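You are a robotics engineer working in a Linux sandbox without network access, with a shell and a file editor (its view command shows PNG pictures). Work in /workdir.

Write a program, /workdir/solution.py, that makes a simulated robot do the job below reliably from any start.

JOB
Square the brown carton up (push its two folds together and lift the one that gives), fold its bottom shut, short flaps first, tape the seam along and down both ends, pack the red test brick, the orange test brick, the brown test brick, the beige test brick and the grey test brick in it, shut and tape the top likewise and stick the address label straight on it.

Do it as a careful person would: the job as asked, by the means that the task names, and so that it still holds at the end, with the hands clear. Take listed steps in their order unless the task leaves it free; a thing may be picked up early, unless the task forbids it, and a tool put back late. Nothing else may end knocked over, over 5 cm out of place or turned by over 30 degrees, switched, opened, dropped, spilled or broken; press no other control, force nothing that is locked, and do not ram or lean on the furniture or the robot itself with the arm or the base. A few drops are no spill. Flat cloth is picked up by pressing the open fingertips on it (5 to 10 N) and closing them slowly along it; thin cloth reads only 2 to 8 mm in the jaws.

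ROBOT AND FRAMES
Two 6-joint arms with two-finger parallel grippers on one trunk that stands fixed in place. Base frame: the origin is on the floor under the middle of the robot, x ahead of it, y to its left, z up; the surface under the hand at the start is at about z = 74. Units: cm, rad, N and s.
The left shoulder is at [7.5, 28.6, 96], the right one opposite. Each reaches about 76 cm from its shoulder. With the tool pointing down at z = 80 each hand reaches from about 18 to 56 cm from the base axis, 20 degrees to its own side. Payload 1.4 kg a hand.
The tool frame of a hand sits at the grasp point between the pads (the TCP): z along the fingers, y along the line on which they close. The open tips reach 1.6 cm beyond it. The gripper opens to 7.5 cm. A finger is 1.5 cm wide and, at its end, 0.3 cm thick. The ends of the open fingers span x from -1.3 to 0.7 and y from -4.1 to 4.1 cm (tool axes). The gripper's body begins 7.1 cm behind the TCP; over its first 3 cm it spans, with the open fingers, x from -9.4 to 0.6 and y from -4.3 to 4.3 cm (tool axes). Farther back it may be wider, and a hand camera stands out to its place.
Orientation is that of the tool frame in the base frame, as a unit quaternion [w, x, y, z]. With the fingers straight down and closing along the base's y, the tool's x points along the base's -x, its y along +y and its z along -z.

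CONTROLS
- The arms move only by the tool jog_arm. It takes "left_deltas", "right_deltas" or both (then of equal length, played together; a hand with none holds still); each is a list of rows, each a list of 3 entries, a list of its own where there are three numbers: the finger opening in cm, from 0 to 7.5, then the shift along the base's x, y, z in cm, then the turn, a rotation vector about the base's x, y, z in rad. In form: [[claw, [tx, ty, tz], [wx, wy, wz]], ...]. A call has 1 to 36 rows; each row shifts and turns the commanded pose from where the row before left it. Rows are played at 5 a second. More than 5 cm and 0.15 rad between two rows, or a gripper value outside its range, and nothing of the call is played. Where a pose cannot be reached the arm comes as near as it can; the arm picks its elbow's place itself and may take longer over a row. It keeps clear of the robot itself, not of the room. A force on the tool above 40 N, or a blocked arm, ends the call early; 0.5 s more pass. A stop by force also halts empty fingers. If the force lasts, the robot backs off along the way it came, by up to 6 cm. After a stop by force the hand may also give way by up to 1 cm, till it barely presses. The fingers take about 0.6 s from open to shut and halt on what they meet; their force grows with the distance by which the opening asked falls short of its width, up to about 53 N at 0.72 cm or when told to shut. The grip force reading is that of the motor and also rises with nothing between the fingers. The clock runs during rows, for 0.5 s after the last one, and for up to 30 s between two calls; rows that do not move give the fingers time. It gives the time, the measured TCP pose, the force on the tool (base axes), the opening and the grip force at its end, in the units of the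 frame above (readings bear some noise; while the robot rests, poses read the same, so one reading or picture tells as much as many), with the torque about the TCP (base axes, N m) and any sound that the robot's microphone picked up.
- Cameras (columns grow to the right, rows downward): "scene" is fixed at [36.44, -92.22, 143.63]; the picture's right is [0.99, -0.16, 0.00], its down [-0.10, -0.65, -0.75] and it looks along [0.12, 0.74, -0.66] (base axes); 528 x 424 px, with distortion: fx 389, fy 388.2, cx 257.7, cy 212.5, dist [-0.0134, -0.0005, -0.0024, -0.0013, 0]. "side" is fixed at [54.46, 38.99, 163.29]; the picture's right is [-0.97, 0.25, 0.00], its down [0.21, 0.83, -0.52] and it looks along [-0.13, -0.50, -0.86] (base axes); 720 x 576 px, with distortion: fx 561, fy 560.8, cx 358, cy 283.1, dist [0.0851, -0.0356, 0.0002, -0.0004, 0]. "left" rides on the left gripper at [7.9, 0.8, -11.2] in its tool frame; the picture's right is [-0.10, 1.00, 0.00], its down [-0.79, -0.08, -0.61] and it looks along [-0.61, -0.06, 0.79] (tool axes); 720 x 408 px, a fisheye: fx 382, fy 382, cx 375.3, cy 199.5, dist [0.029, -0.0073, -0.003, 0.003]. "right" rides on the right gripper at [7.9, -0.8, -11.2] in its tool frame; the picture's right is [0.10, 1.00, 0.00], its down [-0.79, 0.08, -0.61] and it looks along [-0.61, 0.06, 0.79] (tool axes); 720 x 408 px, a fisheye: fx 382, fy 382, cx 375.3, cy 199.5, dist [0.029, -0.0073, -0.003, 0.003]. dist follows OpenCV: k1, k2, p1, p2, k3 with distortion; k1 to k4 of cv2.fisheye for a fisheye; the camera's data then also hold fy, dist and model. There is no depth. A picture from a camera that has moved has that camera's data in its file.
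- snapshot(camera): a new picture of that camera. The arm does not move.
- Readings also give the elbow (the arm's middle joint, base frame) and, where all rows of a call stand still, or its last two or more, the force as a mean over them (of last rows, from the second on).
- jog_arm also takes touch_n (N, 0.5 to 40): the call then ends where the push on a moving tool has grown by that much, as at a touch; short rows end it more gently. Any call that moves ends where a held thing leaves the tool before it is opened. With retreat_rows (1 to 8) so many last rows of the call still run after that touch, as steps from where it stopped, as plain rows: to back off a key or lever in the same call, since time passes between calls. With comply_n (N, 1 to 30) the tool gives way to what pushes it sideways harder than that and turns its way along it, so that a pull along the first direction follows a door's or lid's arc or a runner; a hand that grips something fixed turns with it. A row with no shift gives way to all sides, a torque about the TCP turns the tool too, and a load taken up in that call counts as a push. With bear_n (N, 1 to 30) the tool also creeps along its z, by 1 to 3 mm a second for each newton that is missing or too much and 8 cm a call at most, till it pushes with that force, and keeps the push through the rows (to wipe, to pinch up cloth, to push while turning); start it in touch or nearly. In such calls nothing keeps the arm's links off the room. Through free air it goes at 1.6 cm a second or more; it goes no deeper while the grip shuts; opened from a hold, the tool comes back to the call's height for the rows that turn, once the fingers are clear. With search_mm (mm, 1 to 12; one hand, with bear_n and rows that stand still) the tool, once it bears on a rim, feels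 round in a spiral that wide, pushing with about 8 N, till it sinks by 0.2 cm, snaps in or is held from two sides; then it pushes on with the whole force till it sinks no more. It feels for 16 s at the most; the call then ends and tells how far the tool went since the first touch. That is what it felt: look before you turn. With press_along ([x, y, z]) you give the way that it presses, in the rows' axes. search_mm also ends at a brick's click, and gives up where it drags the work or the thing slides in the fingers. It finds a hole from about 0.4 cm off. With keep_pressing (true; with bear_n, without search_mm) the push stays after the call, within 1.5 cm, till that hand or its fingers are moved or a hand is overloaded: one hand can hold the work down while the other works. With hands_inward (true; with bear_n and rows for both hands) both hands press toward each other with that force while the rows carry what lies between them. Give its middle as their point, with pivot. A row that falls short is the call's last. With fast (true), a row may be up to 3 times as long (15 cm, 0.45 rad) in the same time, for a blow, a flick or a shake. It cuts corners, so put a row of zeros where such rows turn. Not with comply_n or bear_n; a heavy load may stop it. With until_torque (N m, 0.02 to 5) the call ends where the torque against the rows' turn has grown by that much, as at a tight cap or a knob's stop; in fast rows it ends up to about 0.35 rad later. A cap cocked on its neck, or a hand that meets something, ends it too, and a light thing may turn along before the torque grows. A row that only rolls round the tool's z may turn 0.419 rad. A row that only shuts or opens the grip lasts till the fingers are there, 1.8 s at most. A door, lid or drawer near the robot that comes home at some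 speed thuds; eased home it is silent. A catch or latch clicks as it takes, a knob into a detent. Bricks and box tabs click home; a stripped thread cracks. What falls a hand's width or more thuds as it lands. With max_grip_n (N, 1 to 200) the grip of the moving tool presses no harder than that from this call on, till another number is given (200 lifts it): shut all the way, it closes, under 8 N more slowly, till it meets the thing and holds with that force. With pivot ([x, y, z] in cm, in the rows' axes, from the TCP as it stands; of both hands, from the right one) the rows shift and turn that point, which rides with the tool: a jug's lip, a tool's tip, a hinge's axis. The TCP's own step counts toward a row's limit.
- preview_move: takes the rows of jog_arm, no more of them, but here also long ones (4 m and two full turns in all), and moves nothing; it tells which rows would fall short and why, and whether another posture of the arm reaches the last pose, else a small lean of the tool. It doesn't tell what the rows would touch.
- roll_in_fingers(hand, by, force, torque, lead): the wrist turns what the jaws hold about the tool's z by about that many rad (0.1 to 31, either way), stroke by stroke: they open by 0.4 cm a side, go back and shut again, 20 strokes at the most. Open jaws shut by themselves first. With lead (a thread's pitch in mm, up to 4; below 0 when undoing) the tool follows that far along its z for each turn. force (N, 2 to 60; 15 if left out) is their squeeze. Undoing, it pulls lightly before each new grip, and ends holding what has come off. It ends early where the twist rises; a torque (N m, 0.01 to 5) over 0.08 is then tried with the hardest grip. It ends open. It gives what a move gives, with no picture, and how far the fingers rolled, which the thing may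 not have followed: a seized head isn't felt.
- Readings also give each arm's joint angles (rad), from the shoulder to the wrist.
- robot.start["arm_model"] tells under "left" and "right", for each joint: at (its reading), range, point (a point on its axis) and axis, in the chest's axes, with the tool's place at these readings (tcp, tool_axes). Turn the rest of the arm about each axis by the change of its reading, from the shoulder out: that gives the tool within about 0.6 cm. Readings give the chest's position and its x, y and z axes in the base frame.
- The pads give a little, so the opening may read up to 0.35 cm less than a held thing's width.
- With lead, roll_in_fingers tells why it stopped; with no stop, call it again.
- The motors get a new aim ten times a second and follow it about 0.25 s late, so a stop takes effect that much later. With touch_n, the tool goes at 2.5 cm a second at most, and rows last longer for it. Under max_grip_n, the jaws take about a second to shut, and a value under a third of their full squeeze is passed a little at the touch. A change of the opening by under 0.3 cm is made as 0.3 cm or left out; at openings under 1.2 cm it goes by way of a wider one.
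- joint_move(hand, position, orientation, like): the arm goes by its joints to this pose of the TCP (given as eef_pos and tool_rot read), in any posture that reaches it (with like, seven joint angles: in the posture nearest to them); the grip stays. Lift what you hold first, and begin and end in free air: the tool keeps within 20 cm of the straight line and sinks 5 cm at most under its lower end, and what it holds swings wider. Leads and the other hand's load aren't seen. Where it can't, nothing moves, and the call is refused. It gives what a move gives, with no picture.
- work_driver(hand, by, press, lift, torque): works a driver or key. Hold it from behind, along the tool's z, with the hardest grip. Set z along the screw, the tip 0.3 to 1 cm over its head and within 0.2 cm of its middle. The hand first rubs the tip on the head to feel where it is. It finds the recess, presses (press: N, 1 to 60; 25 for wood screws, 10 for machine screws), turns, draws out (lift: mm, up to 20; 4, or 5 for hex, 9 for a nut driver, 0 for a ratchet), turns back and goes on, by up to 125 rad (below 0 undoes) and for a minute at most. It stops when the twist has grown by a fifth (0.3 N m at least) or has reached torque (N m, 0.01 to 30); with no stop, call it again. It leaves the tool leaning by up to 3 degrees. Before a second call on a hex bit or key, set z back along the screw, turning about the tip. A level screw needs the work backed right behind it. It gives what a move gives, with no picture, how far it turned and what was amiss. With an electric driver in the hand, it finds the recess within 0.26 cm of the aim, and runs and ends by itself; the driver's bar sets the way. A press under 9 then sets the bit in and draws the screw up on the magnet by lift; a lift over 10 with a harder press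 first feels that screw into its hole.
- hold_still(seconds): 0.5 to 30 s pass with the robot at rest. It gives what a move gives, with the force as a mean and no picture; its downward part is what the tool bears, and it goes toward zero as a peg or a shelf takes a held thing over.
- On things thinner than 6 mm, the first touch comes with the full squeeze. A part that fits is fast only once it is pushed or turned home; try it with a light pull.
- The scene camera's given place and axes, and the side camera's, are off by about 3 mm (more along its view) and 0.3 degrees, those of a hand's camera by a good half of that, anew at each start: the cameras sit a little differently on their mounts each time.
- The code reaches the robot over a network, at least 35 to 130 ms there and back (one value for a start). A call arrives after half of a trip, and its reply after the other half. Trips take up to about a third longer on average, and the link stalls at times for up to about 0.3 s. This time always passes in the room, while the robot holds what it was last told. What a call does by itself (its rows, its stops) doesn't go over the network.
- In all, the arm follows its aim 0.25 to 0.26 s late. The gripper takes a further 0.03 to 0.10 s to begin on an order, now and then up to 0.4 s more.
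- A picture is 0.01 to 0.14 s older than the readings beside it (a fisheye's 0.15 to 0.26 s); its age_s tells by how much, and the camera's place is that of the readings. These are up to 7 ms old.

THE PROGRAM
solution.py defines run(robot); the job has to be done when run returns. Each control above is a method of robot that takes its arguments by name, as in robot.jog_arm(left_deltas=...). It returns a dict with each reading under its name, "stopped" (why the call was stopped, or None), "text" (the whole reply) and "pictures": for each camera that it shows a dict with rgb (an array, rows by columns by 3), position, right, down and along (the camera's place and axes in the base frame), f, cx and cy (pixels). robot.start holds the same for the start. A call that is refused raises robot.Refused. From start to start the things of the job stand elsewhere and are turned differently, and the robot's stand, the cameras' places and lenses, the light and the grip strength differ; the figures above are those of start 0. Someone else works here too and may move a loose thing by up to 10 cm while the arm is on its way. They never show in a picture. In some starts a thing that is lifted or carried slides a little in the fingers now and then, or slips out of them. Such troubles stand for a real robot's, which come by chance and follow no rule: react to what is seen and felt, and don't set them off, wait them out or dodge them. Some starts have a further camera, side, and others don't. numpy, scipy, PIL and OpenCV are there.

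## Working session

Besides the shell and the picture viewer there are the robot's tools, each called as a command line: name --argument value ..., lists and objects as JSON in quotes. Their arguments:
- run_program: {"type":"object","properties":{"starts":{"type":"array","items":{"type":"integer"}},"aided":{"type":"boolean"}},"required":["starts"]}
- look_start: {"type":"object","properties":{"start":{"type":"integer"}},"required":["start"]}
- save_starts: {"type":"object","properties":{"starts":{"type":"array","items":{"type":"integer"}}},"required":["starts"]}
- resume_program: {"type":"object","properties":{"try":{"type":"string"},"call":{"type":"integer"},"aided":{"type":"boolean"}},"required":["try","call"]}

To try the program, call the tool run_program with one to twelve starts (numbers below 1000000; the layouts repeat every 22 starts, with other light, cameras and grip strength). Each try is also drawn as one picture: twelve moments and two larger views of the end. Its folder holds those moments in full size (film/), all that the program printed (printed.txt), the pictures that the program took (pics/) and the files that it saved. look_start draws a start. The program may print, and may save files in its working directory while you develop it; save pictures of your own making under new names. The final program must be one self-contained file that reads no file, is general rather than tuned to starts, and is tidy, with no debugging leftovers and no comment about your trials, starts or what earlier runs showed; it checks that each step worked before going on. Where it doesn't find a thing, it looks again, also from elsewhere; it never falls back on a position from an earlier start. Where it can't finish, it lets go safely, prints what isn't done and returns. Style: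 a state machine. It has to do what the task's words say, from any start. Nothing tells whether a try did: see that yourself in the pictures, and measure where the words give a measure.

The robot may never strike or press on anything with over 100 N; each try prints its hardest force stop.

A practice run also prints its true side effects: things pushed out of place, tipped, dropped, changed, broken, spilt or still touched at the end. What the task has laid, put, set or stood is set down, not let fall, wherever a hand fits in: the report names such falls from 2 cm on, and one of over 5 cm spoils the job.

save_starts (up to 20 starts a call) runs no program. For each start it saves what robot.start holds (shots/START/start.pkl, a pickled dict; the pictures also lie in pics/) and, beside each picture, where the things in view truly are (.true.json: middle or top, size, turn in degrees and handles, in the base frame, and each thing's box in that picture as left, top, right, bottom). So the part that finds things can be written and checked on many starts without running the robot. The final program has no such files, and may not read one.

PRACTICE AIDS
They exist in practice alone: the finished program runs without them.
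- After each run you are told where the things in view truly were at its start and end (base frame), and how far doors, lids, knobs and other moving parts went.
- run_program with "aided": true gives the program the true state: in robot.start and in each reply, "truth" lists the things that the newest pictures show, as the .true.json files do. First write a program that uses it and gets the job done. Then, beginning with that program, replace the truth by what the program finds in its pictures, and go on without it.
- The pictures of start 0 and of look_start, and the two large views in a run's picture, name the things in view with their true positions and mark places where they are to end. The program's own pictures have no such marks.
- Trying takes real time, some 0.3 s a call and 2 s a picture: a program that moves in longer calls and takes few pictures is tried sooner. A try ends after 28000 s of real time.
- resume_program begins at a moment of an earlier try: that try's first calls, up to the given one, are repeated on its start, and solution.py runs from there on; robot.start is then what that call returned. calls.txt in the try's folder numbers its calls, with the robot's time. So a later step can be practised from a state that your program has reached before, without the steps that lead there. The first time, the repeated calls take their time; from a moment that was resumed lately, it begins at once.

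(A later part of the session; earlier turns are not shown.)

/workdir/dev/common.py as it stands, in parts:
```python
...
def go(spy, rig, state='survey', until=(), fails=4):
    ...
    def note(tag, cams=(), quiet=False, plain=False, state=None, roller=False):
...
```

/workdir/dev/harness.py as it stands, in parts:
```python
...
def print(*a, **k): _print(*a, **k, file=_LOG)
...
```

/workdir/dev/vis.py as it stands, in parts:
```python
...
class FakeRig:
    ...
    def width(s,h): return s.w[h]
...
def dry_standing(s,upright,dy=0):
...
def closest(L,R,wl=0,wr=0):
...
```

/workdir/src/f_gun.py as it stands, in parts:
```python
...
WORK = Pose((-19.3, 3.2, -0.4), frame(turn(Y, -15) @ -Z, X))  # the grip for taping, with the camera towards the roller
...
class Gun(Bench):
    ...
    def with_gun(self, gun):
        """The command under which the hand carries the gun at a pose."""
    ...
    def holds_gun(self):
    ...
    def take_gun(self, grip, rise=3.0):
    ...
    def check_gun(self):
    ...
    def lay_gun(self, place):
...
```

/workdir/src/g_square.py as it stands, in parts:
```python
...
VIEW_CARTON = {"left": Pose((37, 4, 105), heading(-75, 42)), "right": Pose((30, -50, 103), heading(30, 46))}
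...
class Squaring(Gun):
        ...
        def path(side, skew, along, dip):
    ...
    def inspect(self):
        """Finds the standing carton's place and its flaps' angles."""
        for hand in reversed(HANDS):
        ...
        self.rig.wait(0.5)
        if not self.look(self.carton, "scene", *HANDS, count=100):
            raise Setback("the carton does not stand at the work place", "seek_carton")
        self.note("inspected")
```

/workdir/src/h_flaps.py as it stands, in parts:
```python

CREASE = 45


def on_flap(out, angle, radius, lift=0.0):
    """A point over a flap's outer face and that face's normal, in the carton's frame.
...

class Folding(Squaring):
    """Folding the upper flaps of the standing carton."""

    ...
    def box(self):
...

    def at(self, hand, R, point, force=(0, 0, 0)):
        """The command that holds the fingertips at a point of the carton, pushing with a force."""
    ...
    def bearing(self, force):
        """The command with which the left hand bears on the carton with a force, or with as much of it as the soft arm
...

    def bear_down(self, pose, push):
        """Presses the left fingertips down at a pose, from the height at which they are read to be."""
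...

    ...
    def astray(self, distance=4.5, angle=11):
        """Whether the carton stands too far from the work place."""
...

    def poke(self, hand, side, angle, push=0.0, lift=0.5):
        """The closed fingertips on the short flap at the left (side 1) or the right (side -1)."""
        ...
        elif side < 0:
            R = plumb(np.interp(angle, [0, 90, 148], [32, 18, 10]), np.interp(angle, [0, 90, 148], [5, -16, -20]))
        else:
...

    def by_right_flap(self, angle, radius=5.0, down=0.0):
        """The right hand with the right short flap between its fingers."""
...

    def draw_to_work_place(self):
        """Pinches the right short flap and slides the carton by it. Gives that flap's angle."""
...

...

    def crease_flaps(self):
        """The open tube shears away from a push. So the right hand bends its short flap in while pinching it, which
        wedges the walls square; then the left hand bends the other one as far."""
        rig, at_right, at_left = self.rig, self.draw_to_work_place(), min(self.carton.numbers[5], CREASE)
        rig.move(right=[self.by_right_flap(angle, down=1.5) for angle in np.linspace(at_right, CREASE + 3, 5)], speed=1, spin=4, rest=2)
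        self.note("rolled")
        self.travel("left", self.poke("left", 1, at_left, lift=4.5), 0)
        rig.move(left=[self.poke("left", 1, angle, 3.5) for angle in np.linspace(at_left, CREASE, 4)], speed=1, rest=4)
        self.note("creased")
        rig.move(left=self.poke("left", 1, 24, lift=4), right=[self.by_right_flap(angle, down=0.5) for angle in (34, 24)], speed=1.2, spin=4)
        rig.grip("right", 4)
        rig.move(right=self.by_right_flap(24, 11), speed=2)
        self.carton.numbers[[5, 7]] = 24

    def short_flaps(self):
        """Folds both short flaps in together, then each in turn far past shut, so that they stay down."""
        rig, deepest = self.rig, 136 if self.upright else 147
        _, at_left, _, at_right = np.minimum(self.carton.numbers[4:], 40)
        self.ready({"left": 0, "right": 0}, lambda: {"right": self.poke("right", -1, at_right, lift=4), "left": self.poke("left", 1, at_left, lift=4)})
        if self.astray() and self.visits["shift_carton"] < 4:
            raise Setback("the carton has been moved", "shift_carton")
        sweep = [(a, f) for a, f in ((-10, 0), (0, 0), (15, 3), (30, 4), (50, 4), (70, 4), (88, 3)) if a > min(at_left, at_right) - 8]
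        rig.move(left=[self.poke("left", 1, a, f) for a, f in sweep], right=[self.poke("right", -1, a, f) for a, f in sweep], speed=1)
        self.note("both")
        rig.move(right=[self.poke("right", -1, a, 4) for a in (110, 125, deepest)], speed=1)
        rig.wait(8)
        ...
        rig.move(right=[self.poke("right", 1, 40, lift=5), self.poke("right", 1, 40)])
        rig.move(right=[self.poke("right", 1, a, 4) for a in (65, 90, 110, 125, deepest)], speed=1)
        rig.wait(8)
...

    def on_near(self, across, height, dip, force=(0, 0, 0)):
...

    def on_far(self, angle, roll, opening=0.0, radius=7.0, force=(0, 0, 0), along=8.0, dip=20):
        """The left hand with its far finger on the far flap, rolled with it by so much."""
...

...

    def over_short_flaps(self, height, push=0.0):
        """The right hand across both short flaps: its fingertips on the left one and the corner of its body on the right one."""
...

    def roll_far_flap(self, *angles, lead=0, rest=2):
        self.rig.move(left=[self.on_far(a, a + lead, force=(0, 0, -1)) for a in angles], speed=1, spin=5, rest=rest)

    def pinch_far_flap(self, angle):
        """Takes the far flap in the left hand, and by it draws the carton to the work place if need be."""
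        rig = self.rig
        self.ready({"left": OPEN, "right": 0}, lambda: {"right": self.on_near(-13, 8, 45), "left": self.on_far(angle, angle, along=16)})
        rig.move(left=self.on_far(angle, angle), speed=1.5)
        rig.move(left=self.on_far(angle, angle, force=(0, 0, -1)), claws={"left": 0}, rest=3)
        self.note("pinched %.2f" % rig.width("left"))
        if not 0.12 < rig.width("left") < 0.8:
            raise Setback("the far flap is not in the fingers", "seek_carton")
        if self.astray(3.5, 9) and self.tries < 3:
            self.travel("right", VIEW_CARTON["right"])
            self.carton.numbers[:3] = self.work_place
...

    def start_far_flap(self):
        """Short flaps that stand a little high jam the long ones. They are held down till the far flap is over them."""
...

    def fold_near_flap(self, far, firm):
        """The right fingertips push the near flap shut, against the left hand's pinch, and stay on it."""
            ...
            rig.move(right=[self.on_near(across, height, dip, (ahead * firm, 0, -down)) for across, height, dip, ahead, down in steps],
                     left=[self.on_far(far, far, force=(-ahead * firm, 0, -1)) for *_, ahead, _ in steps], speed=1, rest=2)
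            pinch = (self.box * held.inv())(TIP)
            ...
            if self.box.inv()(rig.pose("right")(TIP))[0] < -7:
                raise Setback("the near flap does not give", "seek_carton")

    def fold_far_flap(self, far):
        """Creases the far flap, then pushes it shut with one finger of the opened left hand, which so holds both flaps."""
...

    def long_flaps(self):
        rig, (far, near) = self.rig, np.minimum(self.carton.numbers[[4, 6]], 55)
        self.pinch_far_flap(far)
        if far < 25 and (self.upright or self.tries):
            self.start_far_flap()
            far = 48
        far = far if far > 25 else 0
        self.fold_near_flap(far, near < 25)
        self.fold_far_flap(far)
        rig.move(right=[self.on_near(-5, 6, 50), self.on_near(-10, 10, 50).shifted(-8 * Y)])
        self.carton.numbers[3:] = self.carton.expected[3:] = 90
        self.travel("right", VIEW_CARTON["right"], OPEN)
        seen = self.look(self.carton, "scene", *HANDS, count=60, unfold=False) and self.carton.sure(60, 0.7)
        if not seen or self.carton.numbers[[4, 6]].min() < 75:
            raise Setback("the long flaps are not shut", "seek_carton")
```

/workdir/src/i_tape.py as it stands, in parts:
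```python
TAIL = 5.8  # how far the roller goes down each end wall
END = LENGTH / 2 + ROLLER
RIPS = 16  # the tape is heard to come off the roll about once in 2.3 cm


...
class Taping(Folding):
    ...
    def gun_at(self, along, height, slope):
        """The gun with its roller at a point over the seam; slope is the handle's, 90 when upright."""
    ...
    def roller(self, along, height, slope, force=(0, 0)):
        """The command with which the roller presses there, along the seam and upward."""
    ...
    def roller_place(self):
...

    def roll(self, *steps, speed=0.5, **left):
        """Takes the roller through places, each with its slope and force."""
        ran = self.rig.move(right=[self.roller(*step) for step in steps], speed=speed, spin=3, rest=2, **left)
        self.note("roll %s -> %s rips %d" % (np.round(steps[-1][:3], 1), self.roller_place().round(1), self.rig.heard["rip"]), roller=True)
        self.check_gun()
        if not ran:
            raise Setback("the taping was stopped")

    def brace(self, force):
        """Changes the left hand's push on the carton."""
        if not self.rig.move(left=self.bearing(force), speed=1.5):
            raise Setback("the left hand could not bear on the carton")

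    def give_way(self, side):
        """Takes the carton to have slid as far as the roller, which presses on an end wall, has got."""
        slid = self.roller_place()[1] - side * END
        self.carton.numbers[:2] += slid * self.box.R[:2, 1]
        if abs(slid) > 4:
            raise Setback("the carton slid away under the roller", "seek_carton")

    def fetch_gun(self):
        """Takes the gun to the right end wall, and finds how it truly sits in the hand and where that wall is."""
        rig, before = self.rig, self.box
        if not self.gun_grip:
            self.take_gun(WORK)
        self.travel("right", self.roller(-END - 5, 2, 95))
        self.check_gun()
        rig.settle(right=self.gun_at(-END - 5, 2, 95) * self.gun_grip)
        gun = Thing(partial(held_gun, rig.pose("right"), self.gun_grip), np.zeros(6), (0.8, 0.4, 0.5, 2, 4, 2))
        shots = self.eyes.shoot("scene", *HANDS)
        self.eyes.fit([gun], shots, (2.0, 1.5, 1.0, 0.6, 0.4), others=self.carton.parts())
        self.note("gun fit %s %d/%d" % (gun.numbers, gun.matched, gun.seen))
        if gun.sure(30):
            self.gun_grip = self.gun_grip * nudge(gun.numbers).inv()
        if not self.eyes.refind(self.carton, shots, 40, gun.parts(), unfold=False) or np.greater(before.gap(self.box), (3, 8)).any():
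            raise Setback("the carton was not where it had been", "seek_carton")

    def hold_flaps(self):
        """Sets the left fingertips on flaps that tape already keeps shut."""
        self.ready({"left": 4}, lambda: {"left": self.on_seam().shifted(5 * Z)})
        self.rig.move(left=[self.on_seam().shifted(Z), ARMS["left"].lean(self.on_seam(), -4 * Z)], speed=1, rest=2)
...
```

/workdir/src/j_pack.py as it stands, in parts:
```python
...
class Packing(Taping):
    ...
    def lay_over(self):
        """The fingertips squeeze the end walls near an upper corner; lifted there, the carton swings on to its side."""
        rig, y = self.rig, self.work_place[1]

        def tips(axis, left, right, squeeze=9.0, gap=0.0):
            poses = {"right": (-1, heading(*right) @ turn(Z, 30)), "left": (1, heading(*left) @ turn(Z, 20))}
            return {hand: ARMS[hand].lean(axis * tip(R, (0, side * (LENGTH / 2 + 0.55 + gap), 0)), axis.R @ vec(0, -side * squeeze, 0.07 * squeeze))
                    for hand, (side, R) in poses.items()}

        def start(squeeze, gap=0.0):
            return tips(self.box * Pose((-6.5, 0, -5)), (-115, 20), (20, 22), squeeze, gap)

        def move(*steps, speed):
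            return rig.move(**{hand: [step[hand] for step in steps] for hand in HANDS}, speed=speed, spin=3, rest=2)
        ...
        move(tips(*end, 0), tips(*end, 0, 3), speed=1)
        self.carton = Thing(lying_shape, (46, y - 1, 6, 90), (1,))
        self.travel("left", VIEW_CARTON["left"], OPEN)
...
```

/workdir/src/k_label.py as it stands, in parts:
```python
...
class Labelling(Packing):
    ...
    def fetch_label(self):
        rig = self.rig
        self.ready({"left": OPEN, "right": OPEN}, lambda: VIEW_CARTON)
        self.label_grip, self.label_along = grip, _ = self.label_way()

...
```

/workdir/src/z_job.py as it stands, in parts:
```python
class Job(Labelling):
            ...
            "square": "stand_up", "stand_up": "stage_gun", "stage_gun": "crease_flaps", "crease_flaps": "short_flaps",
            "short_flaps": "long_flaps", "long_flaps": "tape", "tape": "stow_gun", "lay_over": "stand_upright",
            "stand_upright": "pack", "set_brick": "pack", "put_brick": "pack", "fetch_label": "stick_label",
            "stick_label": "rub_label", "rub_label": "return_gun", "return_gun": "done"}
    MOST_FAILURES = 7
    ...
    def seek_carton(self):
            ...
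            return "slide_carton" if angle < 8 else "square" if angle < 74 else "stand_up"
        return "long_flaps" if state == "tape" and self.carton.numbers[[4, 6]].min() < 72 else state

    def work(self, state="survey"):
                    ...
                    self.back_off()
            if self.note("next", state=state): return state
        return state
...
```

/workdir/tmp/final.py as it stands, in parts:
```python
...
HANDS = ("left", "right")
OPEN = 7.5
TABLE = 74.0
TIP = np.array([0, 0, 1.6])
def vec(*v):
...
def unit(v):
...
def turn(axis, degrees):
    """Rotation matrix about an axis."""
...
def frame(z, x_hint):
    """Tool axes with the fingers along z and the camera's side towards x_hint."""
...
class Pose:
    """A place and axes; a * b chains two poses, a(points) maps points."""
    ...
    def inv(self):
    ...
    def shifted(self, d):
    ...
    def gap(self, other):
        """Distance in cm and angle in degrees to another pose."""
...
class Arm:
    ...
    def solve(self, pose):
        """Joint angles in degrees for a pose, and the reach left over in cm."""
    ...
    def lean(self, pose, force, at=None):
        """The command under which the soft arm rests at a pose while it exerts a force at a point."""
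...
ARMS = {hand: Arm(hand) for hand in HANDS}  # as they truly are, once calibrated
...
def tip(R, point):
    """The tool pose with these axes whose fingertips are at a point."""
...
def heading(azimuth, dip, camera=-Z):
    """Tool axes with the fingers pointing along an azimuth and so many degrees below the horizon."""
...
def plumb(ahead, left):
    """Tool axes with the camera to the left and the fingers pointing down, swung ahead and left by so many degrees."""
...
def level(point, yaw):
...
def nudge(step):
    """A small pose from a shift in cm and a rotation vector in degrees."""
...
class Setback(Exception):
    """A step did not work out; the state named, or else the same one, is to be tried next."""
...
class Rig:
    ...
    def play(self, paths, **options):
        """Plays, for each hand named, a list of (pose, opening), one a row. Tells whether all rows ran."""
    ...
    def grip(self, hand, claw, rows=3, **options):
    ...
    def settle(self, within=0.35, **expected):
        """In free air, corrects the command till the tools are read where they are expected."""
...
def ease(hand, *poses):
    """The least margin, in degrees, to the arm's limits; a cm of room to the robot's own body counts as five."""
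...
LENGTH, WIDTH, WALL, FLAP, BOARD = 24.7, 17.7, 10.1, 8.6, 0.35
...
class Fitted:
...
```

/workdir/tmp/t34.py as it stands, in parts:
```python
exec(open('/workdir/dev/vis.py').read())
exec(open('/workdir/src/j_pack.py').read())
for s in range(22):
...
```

```bash
cd /workdir; cp -r src tmp/src_ctx14; python3 - <<'EOF'
import re
p='src/h_flaps.py'; s=open(p).read()

def cut(s,a,b):
    i=s.index(a); j=s.index(b,i) if b else len(s); return s[:i],s[j:]

# bearing / ready / astray
a,b=cut(s,"    def bear_down(self","    def poke(self")
s=a+'''    def bear_down(self, pose, *force):
        """Makes the left fingertips bear on the carton from where they are read to be."""
        self.rest = pose.shifted(self.rig.pose("left")(TIP) - pose(TIP))
        self.brace(*force)

    def brace(self, *force):
        if not self.rig.move(left=self.bearing(force), speed=1.2, rest=2):
            raise Setback("the left hand could not bear on the carton", "seek_carton")

    def ready(self, claws, hover, unfold=False):
        """Takes the hands to their poses by the standing carton, hover(), and follows it if it is seen to stand elsewhere."""
        for _ in range(3):
            before, poses = self.box, hover()
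            for hand, pose in poses.items():
                self.travel(hand, pose, claws[hand])
            self.rig.settle(**poses)
            if not self.look(self.carton, "scene", *poses, count=60, unfold=unfold):
                break
            distance, angle = before.gap(self.box)
            if distance < 2 and angle < 7:
                return
        raise Setback("the carton was not where it had been", "seek_carton")

    def check_place(self, distance=4.5, angle=11):
        if self.tries < 3 and np.greater(on_table(self.carton.numbers).gap(on_table(self.work_place)), (distance, angle)).any():
            raise Setback("the carton has strayed from the work place", "shift_carton")

    def squeeze_ends(self, tips):
        """Takes the carton between the closed fingertips; tips(squeeze, gap) gives the commands for both hands."""
        rig = self.rig
        for hand, pose in tips(0, 3).items():
            self.travel(hand, pose, 0)
        rig.settle(**tips(0, 3))
        rig.move(**in_step(tips(0), tips(9)), speed=0.7, spin=3, rest=2)
        span = np.linalg.norm(rig.pose("left")(TIP) - rig.pose("right")(TIP))
        self.note("squeezed %.1f" % span, ["scene"])
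        if abs(span - LENGTH - 1) > 2.5:
            raise Setback("the carton is not between the fingertips", "seek_carton")

    def shift_carton(self):
        """Slides the carton back to the work place. One whose walls can still shear is drawn by a flap instead."""
        if not self.upright and self.carton.numbers[7] < 50:
            return "crease_flaps"

        def tips(squeeze, gap=0.0):
            return at_end_walls(self.box * Pose(-4.5 * Z), (-95, 35), (32, 36), squeeze, gap)

        self.squeeze_ends(tips)
        self.carton.numbers[:3] = self.work_place
        self.rig.move(**tips(9), speed=0.8, spin=2, rest=3)
        self.rig.move(**in_step(tips(0), tips(0, 3)), speed=1)
        self.inspect()
        return self.broken_off

'''+b
s=s.replace('''class Folding(Squaring):''','''def at_end_walls(axis, left, right, squeeze=9.0, gap=0.0):
    """Commands for the closed fingertips to squeeze the end walls along the y of a frame; left and right are headings."""
    poses = {"right": (-1, heading(*right) @ turn(Z, 30)), "left": (1, heading(*left) @ turn(Z, 20))}
    return {hand: ARMS[hand].lean(axis * tip(R, (0, side * (LENGTH / 2 + 0.55 + gap), 0)), axis.R @ vec(0, -side * squeeze, 0.07 * squeeze))
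            for hand, (side, R) in poses.items()}


def in_step(*steps):
    return {hand: [step[hand] for step in steps] for hand in HANDS}


class Folding(Squaring):''')
s=s.replace("np.interp(angle, [0, 90, 148], [32, 18, 10]), np.interp(angle, [0, 90, 148], [5, -16, -20])","np.interp(angle, [0, 90, 148], [32, 18, 10]), np.interp(angle, [0, 90, 153], [5, -16, -24])")

a,b=cut(s,"    def draw_to_work_place(self","        rig.move(right=[self.by_right_flap(angle, down=1.5)")
s=a+'''    def crease_flaps(self):
        """The open tube shears away from a push. So the right hand pinches its short flap, draws the carton by it to the
        work place and bends it in, which wedges the walls square; then the left hand bends the other one as far."""
        rig, (_, at_left, _, at_right) = self.rig, np.minimum(self.carton.numbers[4:], CREASE)
        self.ready({"left": OPEN, "right": 5}, lambda: {"left": VIEW_CARTON["left"], "right": self.by_right_flap(at_right, 11)})
        rig.move(right=[self.by_right_flap(at_right, radius) for radius in (10, 5)], speed=1.2)
        rig.grip("right", 0)
        self.note("pinched %.2f" % rig.width("right"))
        if rig.width("right") < 0.12:
            raise Setback("the short flap is not in the fingers", "seek_carton")
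        self.carton.numbers[:4] = *(self.work_place - DRIFT), 90
        rig.move(right=self.by_right_flap(at_right, down=0.3), speed=1, spin=3)
'''+b
s=s.replace("        self.carton.numbers[[5, 7]] = 24\n","        self.carton.numbers[[0, 1, 2, 5, 7]] = *self.work_place, 24, 24\n")
s=s.replace("CREASE = 45\n","CREASE = 45\nDRIFT = vec(-1.3, -1.6, 4)  # how the carton gives while its short flaps are creased\nCORNER = 5.5  # the opening with which the left hand fits round the carton's edge\n")
s=s.replace('''        if self.astray() and self.visits["shift_carton"] < 4:
            raise Setback("the carton has been moved", "shift_carton")
''','''        self.check_place()
''')
s=s.replace("rig, deepest = self.rig, 136 if self.upright else 147","rig, deepest = self.rig, (136, 136) if self.upright else (153, 147)")
s=s.replace("for a in (110, 125, deepest)]","for a in (110, 125, deepest[0])]").replace("for a in (65, 90, 110, 125, deepest)]","for a in (65, 90, 110, 125, deepest[1])]")

a,b=cut(s,"    def on_far(self","    def over_short_flaps")
s=a+'''    def on_far(self, angle, lead=0, force=(0, 0, 0), along=8.0):
        """The left hand with the far flap between its fingers, rolled ahead of it by lead degrees."""
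        return self.at("left", turn(-Y, angle + lead) @ heading(-90, 20), on_flap(X, angle, 7)[0] + along * Y, force)

'''+b
a,b=cut(s,"    def roll_far_flap(self","    def start_far_flap")
s=a+'''    def roll_far_flap(self, *angles, lead=0, rest=2):
        self.rig.move(left=[self.on_far(angle, lead, (0, 0, -1)) for angle in angles], speed=1, spin=5, rest=rest)

    def pinch_far_flap(self, angle):
        rig = self.rig
        self.ready({"left": OPEN, "right": 0}, lambda: {"right": self.on_near(-13, 8, 45), "left": self.on_far(angle, along=16)})
        self.check_place(3.5, 9)
        rig.move(left=self.on_far(angle), speed=1.5)
        rig.move(left=self.on_far(angle, force=(0, 0, -1)), claws={"left": 0}, rest=3)
        self.note("pinched %.2f" % rig.width("left"))
        if not 0.12 < rig.width("left") < 0.8:
            raise Setback("the far flap is not in the fingers", "seek_carton")

'''+b
s=s.replace("left=[self.on_far(far, far, force=(-ahead * firm, 0, -1))","left=[self.on_far(far, force=(-ahead * firm, 0, -1))")
s=s.replace('''raise Setback("the near flap does not give", "seek_carton")''','''raise Setback("the near flap does not give", "seek_carton" if self.upright else "short_flaps")''')
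a,b=cut(s,"    def fold_far_flap(self",None)
s=a+'''    def long_flaps(self):
        """Creases both long flaps, which then stay more than half shut."""
        rig, (far, near) = self.rig, np.minimum(self.carton.numbers[[4, 6]], 55)
        if min(far, near) > 35:
            return
        self.pinch_far_flap(far)
        if far < 25 and self.upright:
            self.start_far_flap()
            far = 48
        far = far if far > 25 else 0
        self.fold_near_flap(far, near < 25)
        self.roll_far_flap(*(angle for angle in (20, 40, 60, 72) if angle > far), lead=6, rest=15)
        self.note("far 72")
        self.roll_far_flap(58, 48, rest=1)
        rig.grip("left", 3)
        rig.move(left=self.on_far(48, along=17), speed=1.5)
        rig.move(right=[self.on_near(-5, 6, 50), self.on_near(-9, 11, 50)], speed=2)
        self.carton.numbers[[4, 6]] = 50

    def astride(self, height, push=0.0):
        """The right fingertips on either side of the seam."""
        return self.at("right", plumb(0, -32), (0, -7, height), (0, 0, -push))

    def at_corner(self, gap, height, force=(0, 0, 0)):
        """The left hand round the upper left edge: one fingertip across the seam and the other against the end wall."""
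        R = heading(-90, 46) @ turn(Z, -90)
        reach = CORNER / 2 * np.abs(R[:, 1])
        return self.at("left", R, vec(-0.5, LENGTH / 2 + gap, BOARD / 2 + height) - reach, force)

    def shut_flaps(self):
        """The right hand presses both long flaps shut, and the left one takes them over."""
        rig = self.rig
        self.ready({"left": CORNER, "right": OPEN}, lambda: {"left": self.at_corner(7, 5), "right": self.astride(9.5)}, unfold=True)
        if self.carton.numbers[[4, 6]].min() < 35:
            raise Setback("the long flaps stand open", "long_flaps")
        self.check_place(3.5, 9)
        steps = ((7.5, 0, OPEN), (6, 0, OPEN), (4.5, 0, OPEN), *zip(np.linspace(3.6, 0.2, 9), np.linspace(1, 14, 9), np.linspace(OPEN, 3.5, 9)))
        rig.play({"right": [(self.astride(height, push), claw) for height, push, claw in (*steps, *steps[-1:] * 5)]})
        self.note("astride %s" % self.box.inv()(rig.pose("right")(TIP)).round(1))
        if abs(self.box.inv()(rig.pose("right")(TIP))[2]) > 1.6:
            raise Setback("the long flaps do not go shut", "seek_carton")
        self.carton.numbers[4:] = 90
        self.ready({"left": CORNER}, lambda: {"left": self.at_corner(3, 2.5)})
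        rig.move(left=[self.at_corner(1, 1.3), self.at_corner(0, 1.3, (0, -2.5, 0)), self.at_corner(0, 0, (0, -2.5, -4))], speed=0.6, rest=2)
        self.note("corner %s" % (self.box.R.T @ (rig.pose("left")(TIP) - self.at_corner(0, 0)(TIP))).round(1))
        if np.linalg.norm(rig.pose("left")(TIP) - self.at_corner(0, 0)(TIP)) > 1.6:
            raise Setback("the left hand missed the carton's edge", "seek_carton")
        self.bear_down(self.at_corner(0, 0), 0, -2.5, -11)
        self.holding = True
        rig.move(right=[self.astride(0), self.astride(7)], speed=1.5)
        self.travel("right", VIEW_CARTON["right"], OPEN)
        seen = self.look(self.carton, "scene", *HANDS, count=60)
        self.note("held %s" % self.box.inv()(rig.pose("left")(TIP)).round(1))
        if not seen or self.carton.numbers[[4, 6]].min() < 70:
            raise Setback("the left hand does not hold both long flaps", "seek_carton")
'''
open(p,'w').write(s)

p='src/j_pack.py'; s=open(p).read()
a,b=cut(s,"        rig, y = self.rig, self.work_place[1]","        self.carton = Thing(lying_shape")
s=a+'''        rig, y = self.rig, self.work_place[1]
        self.squeeze_ends(lambda *push: at_end_walls(self.box * Pose((-6.5, 0, -5)), (-115, 20), (20, 22), *push))
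        lifted = (at_end_walls(level((38.5, y - 2, TABLE + 15), 8), (-100, 18), (35, 26)),
                  at_end_walls(level((40, y - 2, TABLE + 22), 6), (-90, 18), (34, 35)))
        rig.move(**in_step(*lifted), speed=1, spin=3, rest=2)
        self.note("lifted", ["scene"])
        end = partial(at_end_walls, level((46, y - 1, TABLE + WIDTH - 2.4), 6), (-90, 18), (40, 28))
        rig.move(**in_step(at_end_walls(level((43.5, y - 1.5, TABLE + 21.5), 6), (-90, 18), (34, 35)), end()), speed=0.7, spin=3, rest=2)
        self.note("lowered", ["scene"])
        rig.move(**in_step(end(0), end(0, 3)), speed=1, spin=3, rest=2)
'''+b
s=s.replace('''        if self.astray() and self.visits["shift_carton"] < 4:
            raise Setback("the carton has been moved", "shift_carton")
''','''        self.check_place()
''')
s=s.replace('''        rig, y = self.rig, self.work_place[1]
''','''        rig, y = self.rig, self.work_place[1]
        self.check_place(5, 13)
''')
open(p,'w').write(s)

p='src/k_label.py'; s=open(p).read()
s=s.replace('''        self.ready({"left": OPEN, "right": OPEN}, lambda: VIEW_CARTON)
        self.label_grip''','''        self.check_place()
        self.label_grip''')
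open(p,'w').write(s)

p='src/i_tape.py'; s=open(p).read()
s=s.replace("RIPS = 16  # the tape is heard to come off the roll about once in 2.3 cm\n","")
a,b=cut(s,"    def roll(self",None)
s=a+'''    def roll(self, *steps, speed=0.5, **left):
        """Takes the roller through places, each with its slope and force."""
        ran = self.rig.move(right=[self.roller(*step) for step in steps], speed=speed, spin=3, rest=2, **left)
        self.note("roll %s -> %s rips %d" % (np.round(steps[-1][:3], 1), self.roller_place().round(1), self.rig.heard["rip"]), roller=True)
        if not ran or not self.holds_gun():
            raise Setback("the taping was stopped", "seek_carton")

    def give_way(self, side):
        """Takes the carton to have slid as far as the roller, which presses on an end wall, has got."""
        slid = self.roller_place()[1] - side * (END - 0.5)
        self.carton.numbers[:2] += slid * self.box.R[:2, 1]
        if abs(slid) > 3.5:
            raise Setback("the carton slid away under the roller", "seek_carton")

    def fetch_gun(self):
        """Takes the gun to the right end wall, and finds how it truly sits in the hand and where that wall is."""
        rig, before = self.rig, self.box
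        if not self.gun_grip:
            self.take_gun(WORK)
        self.travel("right", self.roller(-END - 5, 2, 95))
        self.check_gun()
        rig.settle(right=self.gun_at(-END - 5, 2, 95) * self.gun_grip)
        gun = Thing(partial(held_gun, rig.pose("right"), self.gun_grip), np.zeros(6), (0.8, 0.4, 0.5, 2, 4, 2))
        shots = self.eyes.shoot("scene", *HANDS)
        self.eyes.fit([gun], shots, (2.0, 1.5, 1.0, 0.6, 0.4), others=self.carton.parts())
        self.note("gun fit %s %d/%d" % (gun.numbers, gun.matched, gun.seen))
        if gun.sure(30):
            self.gun_grip = self.gun_grip * nudge(gun.numbers).inv()
        if not self.eyes.refind(self.carton, shots, 40, gun.parts(), unfold=False) or np.greater(before.gap(self.box), (3, 8)).any():
            raise Setback("the carton was not where it had been", "seek_carton")

    def tape_right_end(self):
        """Presses the tape's end on the wall, against the left hand's push, and rolls up to the edge. The tape is heard
        to come off the roll; if it is not, the roller goes down again and presses harder."""
        roll, heard = self.roll, self.rig.heard
        for force in (7, 9):
            roll((-END - 2, -TAIL, 107), speed=1.5)
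            roll((-END, -TAIL, 107), (-END, -TAIL, 107, (2.5, 0)), (-END, -TAIL, 107, (force, 0)),
                 left=[self.bearing((0, -push, -11)) for push in (2.5, 3.5, force - 1)], speed=0.7)
            self.give_way(-1)
            roll((-END, -TAIL + 0.4, 107, (force, 0)), (-END, -2.5, 107, (force, 0.5)), speed=0.4)
            top = -0.6 + np.clip(-2.5 - self.roller_place()[2], 0, 1.2)
            roll((-END, top, 107, (force, 0.5)), speed=0.4)
            roll((-END, top, 105, (0.5, 0)), left=self.bearing((0, -2, -11)), speed=1)
            if heard["rip"] >= 2:
                return

    def hold(self, across, along, height, push=0.0):
        """The left fingertips over the far flap, beside the gun's path."""
        return self.at("left", heading(-128, 12) @ turn(Z, -50), (across, along, height + 0.9), (0, 0, -push))

    def tape_top(self):
        """Tapes the first third, which then holds the flaps while the left hand moves aside, and rolls on to the left edge."""
        rig, roll = self.rig, self.roll
        roll((-END - 0.3, 3.2, 98), (-11.1, 3.2, 88), (-11.1, 2.6, 86), speed=0.8)
        rig.settle(right=self.gun_at(-11.1, 2.6, 86) * self.gun_grip)
        roll((-11.1, 1.37, 86), (-11.1, 1.37, 86, (0, -3)))
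        if self.roller_place()[2] < 0.4:
            raise Setback("the roller missed the top", "seek_carton")
        roll((-11.1, 1.37, 86, (0, -8)), (-3, 1.37, 80, (0.5, -8)), speed=0.6)
        rig.move(left=[self.at_corner(0, 0), self.at_corner(1.5, 1.5), self.at_corner(2, 5), self.hold(7, 9, 3)], speed=1.5)
        roll((4, 1.37, 60, (0.5, -8)), (9, 1.37, 48, (0.4, -7)), speed=0.6)
        rig.move(left=[self.hold(3.9, 5.5, 1.5), self.hold(3.9, 5.5, 0, 3)], claws={"left": 0}, speed=1, rest=2)
        self.bear_down(self.hold(3.9, 5.5, 0), 0, 0, -20)
        roll((11.2, 1.37, 42, (0.3, -6)), speed=0.5)

    def tape_left_end(self):
        """Rolls down the left wall. Only the weight of the left hand holds the carton, so the push starts light."""
        roll, heard = self.roll, self.rig.heard
        roll((11.3, 1.6, 42), (END + 0.9, 1.4, 40), speed=0.8)
        before = heard["rip"]
        for force in (5.5, 7):
            roll((END + 0.7, -0.7, 40), speed=1)
            roll((END, -0.7, 40), (END, -0.7, 40, (-2.5, 0)), (END, -0.9, 40, (-force, -0.3)), left=[self.bearing((0, push, -20)) for push in (0, 2, 5)])
            self.give_way(1)
            roll((END, -TAIL, 40, (-force, -0.3)), speed=0.4)
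            self.give_way(1)
            if heard["rip"] >= before + 2:
                return
            roll((END + 0.7, -TAIL, 40), left=self.bearing((0, 0, -20)), speed=1)

    def cut_tape(self):
        """Tilts the blade into the tape, lets the carton go and draws the gun away."""
        rig, roll = self.rig, self.roll
        for slope in (50, 58):
            if not rig.heard["snap"]:
                roll((END, -TAIL, slope, (-3, 0)), speed=1)
        roll((END + 0.7, -TAIL, 45), left=self.bearing((0, 0, -6)), speed=1)
        rig.move(left=[self.rest, self.hold(4.5, 6, 3)], speed=1)
        rig.move(left=[self.hold(7, 9, 6), self.at("left", heading(-110, 20), (14, 26, 12)), Pose((44, 22, 100), heading(-70, 25))], claws={"left": OPEN})
        self.holding = False
        roll((END + 1.5, -TAIL, 62), (END + 6, -TAIL + 1, 70), speed=0.8)
        roll((END + 6, 9, 65), speed=1.5)

    def tape(self):
        if not self.holding:
            return "shut_flaps"
        self.fetch_gun()
        self.rig.heard.clear()
        self.tape_right_end()
        self.tape_top()
        self.tape_left_end()
        self.cut_tape()
        self.note("rips %s" % self.rig.heard)

    def stow_gun(self):
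        """Lays the gun down again where it was taken from."""
        if self.gun_grip:
            self.lay_gun(self.gun.numbers)

    def tape_seen(self, shots, along, height, normal):
        """How much more orange the seam's line is at a place than the card on both sides of it, in the best of the pictures."""
        points = self.box(np.array([[(v, along, height) for v in row] for row in ((-1.2, -0.4, 0.4, 1.2), (-6, -4.5, 4.5, 6))]))
        steps = [0]
        for shot in shots:
            pixels = shot.project(points)
            if unit(shot.pose.p - points[0, 1]) @ self.box.R @ normal > 0.15 and shot.sample(shot.free, pixels).min() > 0.99:
                warmth = shot.sample(shot.features, pixels)[..., 1:].sum(-1)
                steps.append(np.median(warmth[0]) - np.median(warmth[1]))
        return max(steps)

    def check_tape(self):
        """Looks whether the tape runs along the whole seam and down both ends."""
        self.carton.numbers[4:] = 90
        shots = self.inspect()
        ends = [self.tape_seen(shots, side * LENGTH / 2, height, side * Y) for side in (-1, 1) for height in (-1.3, -2.3, -3.3)]
        top = [self.tape_seen(shots, along, BOARD / 2, Z) for along in np.linspace(-10.5, 10.5, 11)]
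        self.note("tape seen %s %s" % (np.round(ends, 2), np.round(top, 2)))
        if min(ends + top) < 0.1 and self.tries < 2:
            raise Setback("the tape has not taken everywhere", "shut_flaps")
        self.seams += 1
        return "fetch_label" if self.upright else "lay_over"
'''
open(p,'w').write(s)

p='src/g_square.py'; s=open(p).read()
s=s.replace('''        """Finds the standing carton's place and its flaps' angles."""''','''        """Finds the standing carton's place and its flaps' angles. Gives the pictures."""''')
s=s.replace('''        if not self.look(self.carton, "scene", *HANDS, count=100):
            raise Setback("the carton does not stand at the work place", "seek_carton")
        self.note("inspected")
''','''        shots = self.eyes.shoot(*self.eyes.errors)
        if not self.eyes.refind(self.carton, shots, 100):
            raise Setback("the carton does not stand at the work place", "seek_carton")
        self.note("inspected")
        return shots
''')
open(p,'w').write(s)

p='src/z_job.py'; s=open(p).read()
s=s.replace('''"short_flaps": "long_flaps", "long_flaps": "tape", "tape": "stow_gun", "lay_over": "stand_upright",
            "stand_upright": "pack", "set_brick": "pack", "put_brick": "pack", "fetch_label": "stick_label",
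            "stick_label": "rub_label", "rub_label": "return_gun", "return_gun": "done"}''','''"short_flaps": "long_flaps", "long_flaps": "shut_flaps", "shut_flaps": "tape", "tape": "stow_gun",
            "stow_gun": "check_tape", "lay_over": "stand_upright", "stand_upright": "pack", "set_brick": "pack",
            "put_brick": "pack", "fetch_label": "stick_label", "stick_label": "rub_label", "rub_label": "return_gun",
            "return_gun": "done"}''')
s=s.replace('''        return "long_flaps" if state == "tape" and self.carton.numbers[[4, 6]].min() < 72 else state''','''        return state''')
open(p,'w').write(s)
EOF
grep -n "astray\|on_seam\|hold_flaps" src/*.py
```

```text
(no output)
```

```bash
cd /workdir; python3 - <<'EOF'
p='src/i_tape.py'; s=open(p).read()
s=s.replace('''        self.rig.heard.clear()
        self.tape_right_end()
        self.tape_top()
        self.tape_left_end()
        self.cut_tape()
        self.note("rips %s" % self.rig.heard)
''','''        self.rig.heard.clear()
        try:
            self.tape_right_end()
            self.tape_top()
            self.tape_left_end()
            self.cut_tape()
        except Setback:
            self.draw_gun_back()
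            raise
        self.note("rips %s" % self.rig.heard)
''')
s=s.replace('''    def tape(self):''','''    def draw_gun_back(self):
        """Takes the roller off the carton, so that it does not shove it once the left hand lets go."""
        (_, along, height), gun = self.roller_place(), self.rig.pose("right") * self.gun_grip.inv()
        out = self.box.R @ (4 * Z if height > 0.3 else 4 * np.sign(along) * Y)
        self.rig.move(right=[self.with_gun(gun), self.with_gun(gun.shifted(out))], speed=1.5)

    def tape(self):''')
open(p,'w').write(s)
EOF
cat > tmp/t41.py <<'EOF'
exec(open('/workdir/dev/vis.py').read())
class E:
    errors={}
    def shoot(s,*a): return [0]
    def fit(s,t,*a,**k): pass
    def refind(s,*a,**k): return True
def run(s,u,d=(0,0,0),parts='lt'):
    j,r=dry_standing(s,u); j.eyes=E(); r.width=lambda h:0.27; j.carton.numbers[3]=90; j.carton.numbers[4:]=0; j.carton.numbers[:3]+=d; j.check_place=lambda *a:0
    if 's' in parts: j.short_flaps()
    else: j.carton.numbers[[5,7]]=90
    if 'l' in parts: j.long_flaps()
    else: j.carton.numbers[[4,6]]=50
    true={}; r.pose=lambda h: true.get(h) or r.aim[h]
    play=r.play
    def fake(paths,**o):
        ok=play(paths,**o)
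        if 'right' in paths and len(paths['right'])==17: true['right']=j.astride(0)
        else: true.pop('right',0)
        return ok
    r.play=fake; true['left']=None
    ready=j.ready
    def rdy(claws,hover,**k):
        ready(claws,hover,**k)
        if list(claws)==['left']: true['left']=j.at_corner(0,0)
    j.ready=rdy
    def bd(pose,*f): true['left']=pose; j.rest=pose; j.brace(*f)
    j.bear_down=bd
    j.shut_flaps()
    j.give_way=lambda s:0; j.roller_place=lambda: vec(0,-END,1)
    class H(Counter):
        def __getitem__(s,k): s.n=getattr(s,'n',0)+2; return s.n if k=='rip' else s.n%4
    r.heard=H()
    j.tape(); true.clear(); j.stow_gun()
    return j,r
if __name__=='__main__':
  for s,u in ((4,0),(5,0),(4,1),(5,1)):
    j,r=run(s,u,parts='sl')
    r.pose=lambda h:r.aim[h].shifted(j.box.R[:,1]*(3.3 if h=='left' else -3.3))
    j.carton.numbers[:3]+=(2,-4,10); j.broken_off=0; j.shift_carton(); j.note('shifted')
    if not u: j.lay_over(); j.stand_upright()
    print(s,u,'|'.join(r.out))
EOF
python3 tmp/t41.py
```

```text
4 0 both 34/9/7|right o 99/44/4|left ov 28/30/2|inspect 32/5/4|pinched 49/13/20|follow  62/31/12|follow  64/46/12|far 72 31/99/9|astride 34/10/4|travel left -0.5 via 0 99/99/99|corner  40/99/-1|held [- 41/9/2|gun fit 99/9/20|roll [- 99/21/20|roll [- 41/14/19|roll [- 99/14/19|roll [- 99/14/19|roll [- 41/15/19|roll [- 99/23/19|roll [- 99/38/19|roll [- 99/39/19|roll [  20/42/10|roll [1 21/33/8|roll [1 99/25/6|roll [1 99/25/6|roll [1 27/20/6|roll [1 99/20/7|roll [1 99/21/7|roll [1 99/32/9|roll [1 26/28/6|roll [1 20/30/6|roll [1 99/38/26|rips H( 99/99/99|squeeze 30/0/15|travel right 1.4 via 1 61/2/15|inspect 43/3/24|shifted 99/99/99|squeeze 45/14/19|lifted 42/16/18|lowered 43/21/18|way -1 -12 2 29 10 42/22/20|pinched 99/9/17|stood 99/16/14|inspect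 43/9/13
5 0 both 32/3/7|right o 99/44/5|left ov 30/35/2|inspect 30/6/4|pinched 49/12/20|follow  57/22/11|follow  57/40/12|far 72 39/99/9|astride 38/15/4|travel left -0.7 via 0 99/99/99|corner  36/99/-0|held [- 37/9/2|gun fit 99/9/16|roll [- 99/16/16|roll [- 38/9/15|roll [- 99/9/15|roll [- 99/9/15|roll [- 38/10/15|roll [- 99/17/15|roll [- 99/29/15|roll [- 99/30/15|roll [  8/37/9|roll [1 -3/36/10|roll [1 99/28/11|roll [1 99/28/10|roll [1 -1/23/10|roll [1 99/23/9|roll [1 99/25/9|roll [1 99/27/11|roll [1 -1/27/7|roll [1 -4/27/6|roll [1 99/40/32|rips H( 99/99/99|squeeze 30/-29/12|travel right 0.8 via 1 61/-24/12|inspect 43/3/20|shifted 99/99/99|squeeze 49/10/18|lifted 47/18/19|lowered 48/20/18|way 1 0 -2 29 9 43/21/20|pinched 99/13/30|stood 99/8/25|inspect 43/5/25
4 1 both 34/10/7|right o 99/58/4|left ov 13/30/2|inspect 16/9/4|pinched 49/14/20|bridged 99/3/11|started 36/99/7|follow  38/-6/4|follow  42/42/9|far 72 19/99/9|astride 22/30/4|travel left -0.4 via 0 99/99/99|corner  40/99/-0|held [- 41/9/2|gun fit 99/9/21|roll [- 99/21/21|roll [- 41/14/21|roll [- 99/14/21|roll [- 99/14/21|roll [- 41/15/21|roll [- 99/23/21|roll [- 99/38/21|roll [- 99/36/19|roll [  20/25/10|roll [1 21/27/7|roll [1 99/26/5|roll [1 99/26/5|roll [1 27/21/5|roll [1 99/21/7|roll [1 99/23/8|roll [1 99/21/9|roll [1 26/21/5|roll [1 20/22/6|roll [1 99/30/25|rips H( 99/99/99|travel right 0.9 via 0 99/9/27|squeeze 30/8/15|inspect 43/3/16|shifted 99/99/99
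5 1 both 32/10/8|right o 99/62/5|left ov 21/41/2|inspect 22/9/4|pinched 49/14/20|bridged 99/1/11|started 45/99/7|follow  47/-13/4|follow  51/47/9|far 72 30/99/9|astride 33/33/4|travel left -0.6 via 0 99/99/99|corner  37/99/0|held [- 37/9/2|gun fit 99/9/17|roll [- 99/16/17|roll [- 38/9/17|roll [- 99/9/17|roll [- 99/9/17|roll [- 38/10/17|roll [- 99/17/17|roll [- 99/29/17|roll [- 99/30/17|roll [  9/18/10|roll [1 -6/18/10|roll [1 99/20/10|roll [1 99/21/9|roll [1 -6/18/9|roll [1 99/12/9|roll [1 99/12/9|roll [1 99/11/10|roll [1 -6/12/7|roll [1 -6/13/6|roll [1 99/21/31|rips H( 99/99/99|travel right 0.4 via 0 99/19/32|squeeze 28/-17/11|travel right 1.2 via 1 61/-9/12|inspect 43/3/21|shifted 99/99/99
```

```bash
cd /workdir; cat > tmp/t53.py <<'EOF'
exec(open('/workdir/dev/vis.py').read())
np.set_printoptions(precision=1,suppress=True,linewidth=150)
for s,u in ((4,0),(4,1),(5,1)):
    j=dry_standing(s,u)[0]; j.carton.numbers[3:]=90; A=ARMS['right']
    for roll in (-90,90):
      R=heading(-90,46)@turn(Z,roll); Ls=[j.at('left',R,p,f) for p,f in (((-.5,10.4,-1.7),(0,0,0)),((-.5,13.4,.8),(0,0,0)),((-.5,10.4,-1.7),(0,-2.5,-9)))]
      for cam,l,al in ((1,-32,-7),(1,-20,-8),(1,-10,-8),(-1,-20,-5),(-1,-30,-5)):
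        P=[j.at('right',turn(X,l)@frame(-Z,cam*Y),(0,al,h),(0,0,-f)) for h,f in ((0,14),(0,0),(6,0))]
        print(s,u,roll,(cam,l,al),[round(ease('right',p)) for p in P],[closest(L,P[0],5.5,3.5) for L in Ls],closest(Ls[0],P[1],5.5,3.5),closest(Ls[2],P[1],5.5,3.5))
    print('near',[(A.solve(j.on_near(*a))[0]).round() for a in ((-12,7.3,45),(-9,7.3,45,(2,0,0)),(-5.5,6.5,45,(6,0,-2)),(-3,4,50,(4,0,-5)))])
    for d in ((0,0,0),(2,-4,10),(4,-6,20),(-3,3,-15),(6,0,0)):
        j.carton.numbers[:3]=j.work_place+d
        print(d,[[round(ease('right',at_end_walls(j.box*Pose(-4.5*Z),(-95,35),r,*a)['right'])) for a in ((0,3),(9,0))] for r in ((32,36),(20,36),(25,48),(32,55),(15,25))],round(ease('left',at_end_walls(j.box*Pose(-4.5*Z),(-95,35),(0,0))['left'])))
EOF
python3 tmp/t53.py
```

```text
4 0 -90 (1, -32, -7) [28, 32, 18] ['0.1 fin-cam', '1.1 fin-cam', '4.0 fin-cam'] 1.7 fin-cam 6.2 fin-cam
4 0 -90 (1, -20, -8) [21, 23, 8] ['3.7 fin-cam', '5.1 fin-cam', '8.0 fin-cam'] 5.5 fin-cam 9.2 wr2-cam
4 0 -90 (1, -10, -8) [15, 15, -1] ['6.7 fin-cam', '8.1 fin-cam', '11.0 fin-cam'] 8.2 fin-cam 11.0 wr2-cam
4 0 -90 (-1, -20, -5) [13, 13, 13] ['0.0 fin-fin', '2.2 fin-body', '4.8 fin-fin'] 3.4 fin-fin 7.4 wr2-wr0
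4 0 -90 (-1, -30, -5) [16, 16, 16] ['-1.5 fin-body', '1.2 fin-body', '3.1 fin-body'] 1.7 fin-body 4.5 wr2-wr1
4 0 90 (1, -32, -7) [28, 32, 18] ['-0.7 fin-cam', '0.9 fin-cam', '4.0 fin-cam'] 1.7 fin-cam 6.5 wr2-cam
4 0 90 (1, -20, -8) [21, 23, 8] ['3.6 fin-cam', '5.2 fin-cam', '8.2 wr2-cam'] 5.5 fin-cam 8.5 wr2-cam
4 0 90 (1, -10, -8) [15, 15, -1] ['6.6 fin-cam', '8.2 fin-cam', '10.4 wr2-cam'] 8.2 fin-cam 10.3 wr2-cam
4 0 90 (-1, -20, -5) [13, 13, 13] ['0.6 fin-body', '2.3 fin-body', '5.4 fin-body'] 3.4 fin-fin 7.2 wr2-wr0
4 0 90 (-1, -30, -5) [16, 16, 16] ['-1.0 fin-body', '1.2 fin-body', '3.6 fin-body'] 1.7 fin-body 4.4 wr2-wr0
near [array([-26., -13., 114.,  56.,  50., -58.]), array([-20.,  -9., 112.,  50.,  51., -51.]), array([-15.,  -4., 110.,  40.,  52., -46.]), array([ -9.,   3., 108.,  41.,  60., -43.])]
(0, 0, 0) [[24, 24], [36, 31], [32, 29], [20, 17], [27, 22]] 70
(2, -4, 10) [[-35, -21], [9, 16], [-12, 1], [-30, -18], [24, 19]] 74
(4, -6, 20) [[-102, -72], [-61, -31], [-72, -43], [-84, -56], [-42, -11]] 61
(-3, 3, -15) [[36, 30], [42, 36], [51, 44], [44, 41], [36, 30]] 55
(6, 0, 0) [[3, 17], [37, 31], [13, 22], [-13, 4], [30, 23]] 70
4 1 -90 (1, -32, -7) [46, 49, 37] ['0.5 fin-cam', '1.4 fin-cam', '4.3 fin-cam'] 1.7 fin-cam 6.3 fin-cam
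4 1 -90 (1, -20, -8) [39, 40, 28] ['3.6 fin-cam', '4.9 fin-cam', '8.1 fin-cam'] 5.5 fin-cam 9.8 wr2-cam
4 1 -90 (1, -10, -8) [32, 32, 20] ['6.4 fin-cam', '7.8 fin-cam', '10.9 fin-cam'] 8.2 fin-cam 11.4 wr2-cam
4 1 -90 (-1, -20, -5) [13, 13, 13] ['0.1 fin-fin', '2.0 fin-body', '5.1 fin-fin'] 3.4 fin-fin 7.8 wr2-wr0
4 1 -90 (-1, -30, -5) [16, 16, 16] ['-1.1 fin-body', '1.1 fin-body', '3.4 fin-body'] 1.7 fin-body 4.9 wr2-wr1
4 1 90 (1, -32, -7) [46, 49, 37] ['-0.8 fin-cam', '0.7 fin-cam', '4.0 fin-cam'] 1.7 fin-cam 6.8 fin-cam
4 1 90 (1, -20, -8) [39, 40, 28] ['3.3 fin-cam', '4.8 fin-cam', '8.3 fin-cam'] 5.5 fin-cam 9.1 wr2-cam
4 1 90 (1, -10, -8) [32, 32, 20] ['6.3 fin-cam', '7.8 fin-cam', '10.4 wr2-cam'] 8.2 fin-cam 10.9 wr2-cam
4 1 90 (-1, -20, -5) [13, 13, 13] ['0.2 fin-fin', '2.1 fin-body', '5.7 fin-body'] 3.4 fin-fin 7.7 wr2-wr0
4 1 90 (-1, -30, -5) [16, 16, 16] ['-1.2 fin-body', '1.0 fin-body', '3.9 fin-body'] 1.7 fin-body 4.9 wr2-wr0
near [array([-26., -10., 131.,  37.,  50., -58.]), array([-20.,  -7., 128.,  30.,  51., -51.]), array([-15.,  -1., 126.,  21.,  52., -46.]), array([ -9.,   7., 122.,  22.,  60., -43.])]
(0, 0, 0) [[34, 29], [36, 31], [47, 41], [36, 33], [27, 22]] 52
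(2, -4, 10) [[-21, -2], [24, 30], [6, 17], [-10, 6], [24, 19]] 49
(4, -6, 20) [[-90, -59], [-47, -17], [-56, -26], [-67, -38], [-32, -3]] 49
(-3, 3, -15) [[36, 30], [42, 36], [51, 42], [56, 49], [36, 30]] 55
(6, 0, 0) [[18, 29], [37, 31], [32, 37], [7, 22], [30, 23]] 62
5 1 -90 (1, -32, -7) [50, 55, 42] ['0.5 fin-cam', '1.2 fin-cam', '4.6 fin-cam'] 1.7 fin-cam 7.0 fin-cam
5 1 -90 (1, -20, -8) [40, 43, 30] ['3.4 fin-cam', '4.7 fin-cam', '8.5 fin-cam'] 5.5 fin-cam 9.5 wr2-cam
5 1 -90 (1, -10, -8) [32, 32, 20] ['6.3 fin-cam', '7.7 fin-cam', '11.1 wr2-cam'] 8.2 fin-cam 11.3 wr2-cam
5 1 -90 (-1, -20, -5) [3, 3, 3] ['-0.2 fin-fin', '1.5 fin-body', '5.0 fin-fin'] 3.4 fin-fin 7.8 wr2-wr0
5 1 -90 (-1, -30, -5) [5, 5, 5] ['-1.1 fin-body', '0.7 fin-body', '3.3 fin-body'] 1.7 fin-body 5.0 wr2-wr0
5 1 90 (1, -32, -7) [50, 55, 42] ['-1.2 fin-cam', '0.3 fin-cam', '4.1 fin-cam'] 1.7 fin-cam 7.0 wr2-cam
5 1 90 (1, -20, -8) [40, 43, 30] ['3.1 fin-cam', '4.6 fin-cam', '7.8 wr2-cam'] 5.5 fin-cam 9.1 wr2-cam
5 1 90 (1, -10, -8) [32, 32, 20] ['6.2 fin-cam', '7.7 fin-cam', '10.2 wr2-cam'] 8.2 fin-cam 10.9 wr2-cam
5 1 90 (-1, -20, -5) [3, 3, 3] ['-0.3 fin-fin', '1.6 fin-body', '5.4 fin-fin'] 3.4 fin-fin 7.9 wr2-wr0
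5 1 90 (-1, -30, -5) [5, 5, 5] ['-1.3 fin-body', '0.6 fin-body', '3.6 fin-body'] 1.7 fin-body 5.1 wr2-wr0
near [array([-37.,  -1., 122.,  47.,  46., -72.]), array([-31.,   1., 120.,  40.,  46., -65.]), array([-25.,   5., 118.,  31.,  47., -58.]), array([-20.,  12., 117.,  29.,  55., -54.])]
(0, 0, 0) [[19, 20], [35, 30], [34, 32], [23, 21], [25, 20]] 54
(2, -4, 10) [[-60, -29], [-16, 8], [-28, -5], [-40, -14], [2, 20]] 51
(4, -6, 20) [[-124, -92], [-84, -53], [-87, -56], [-94, -64], [-77, -45]] 30
(-3, 3, -15) [[35, 29], [38, 32], [49, 42], [51, 47], [30, 24]] 59
(6, 0, 0) [[-19, 9], [27, 30], [1, 23], [-20, 5], [26, 21]] 64
```

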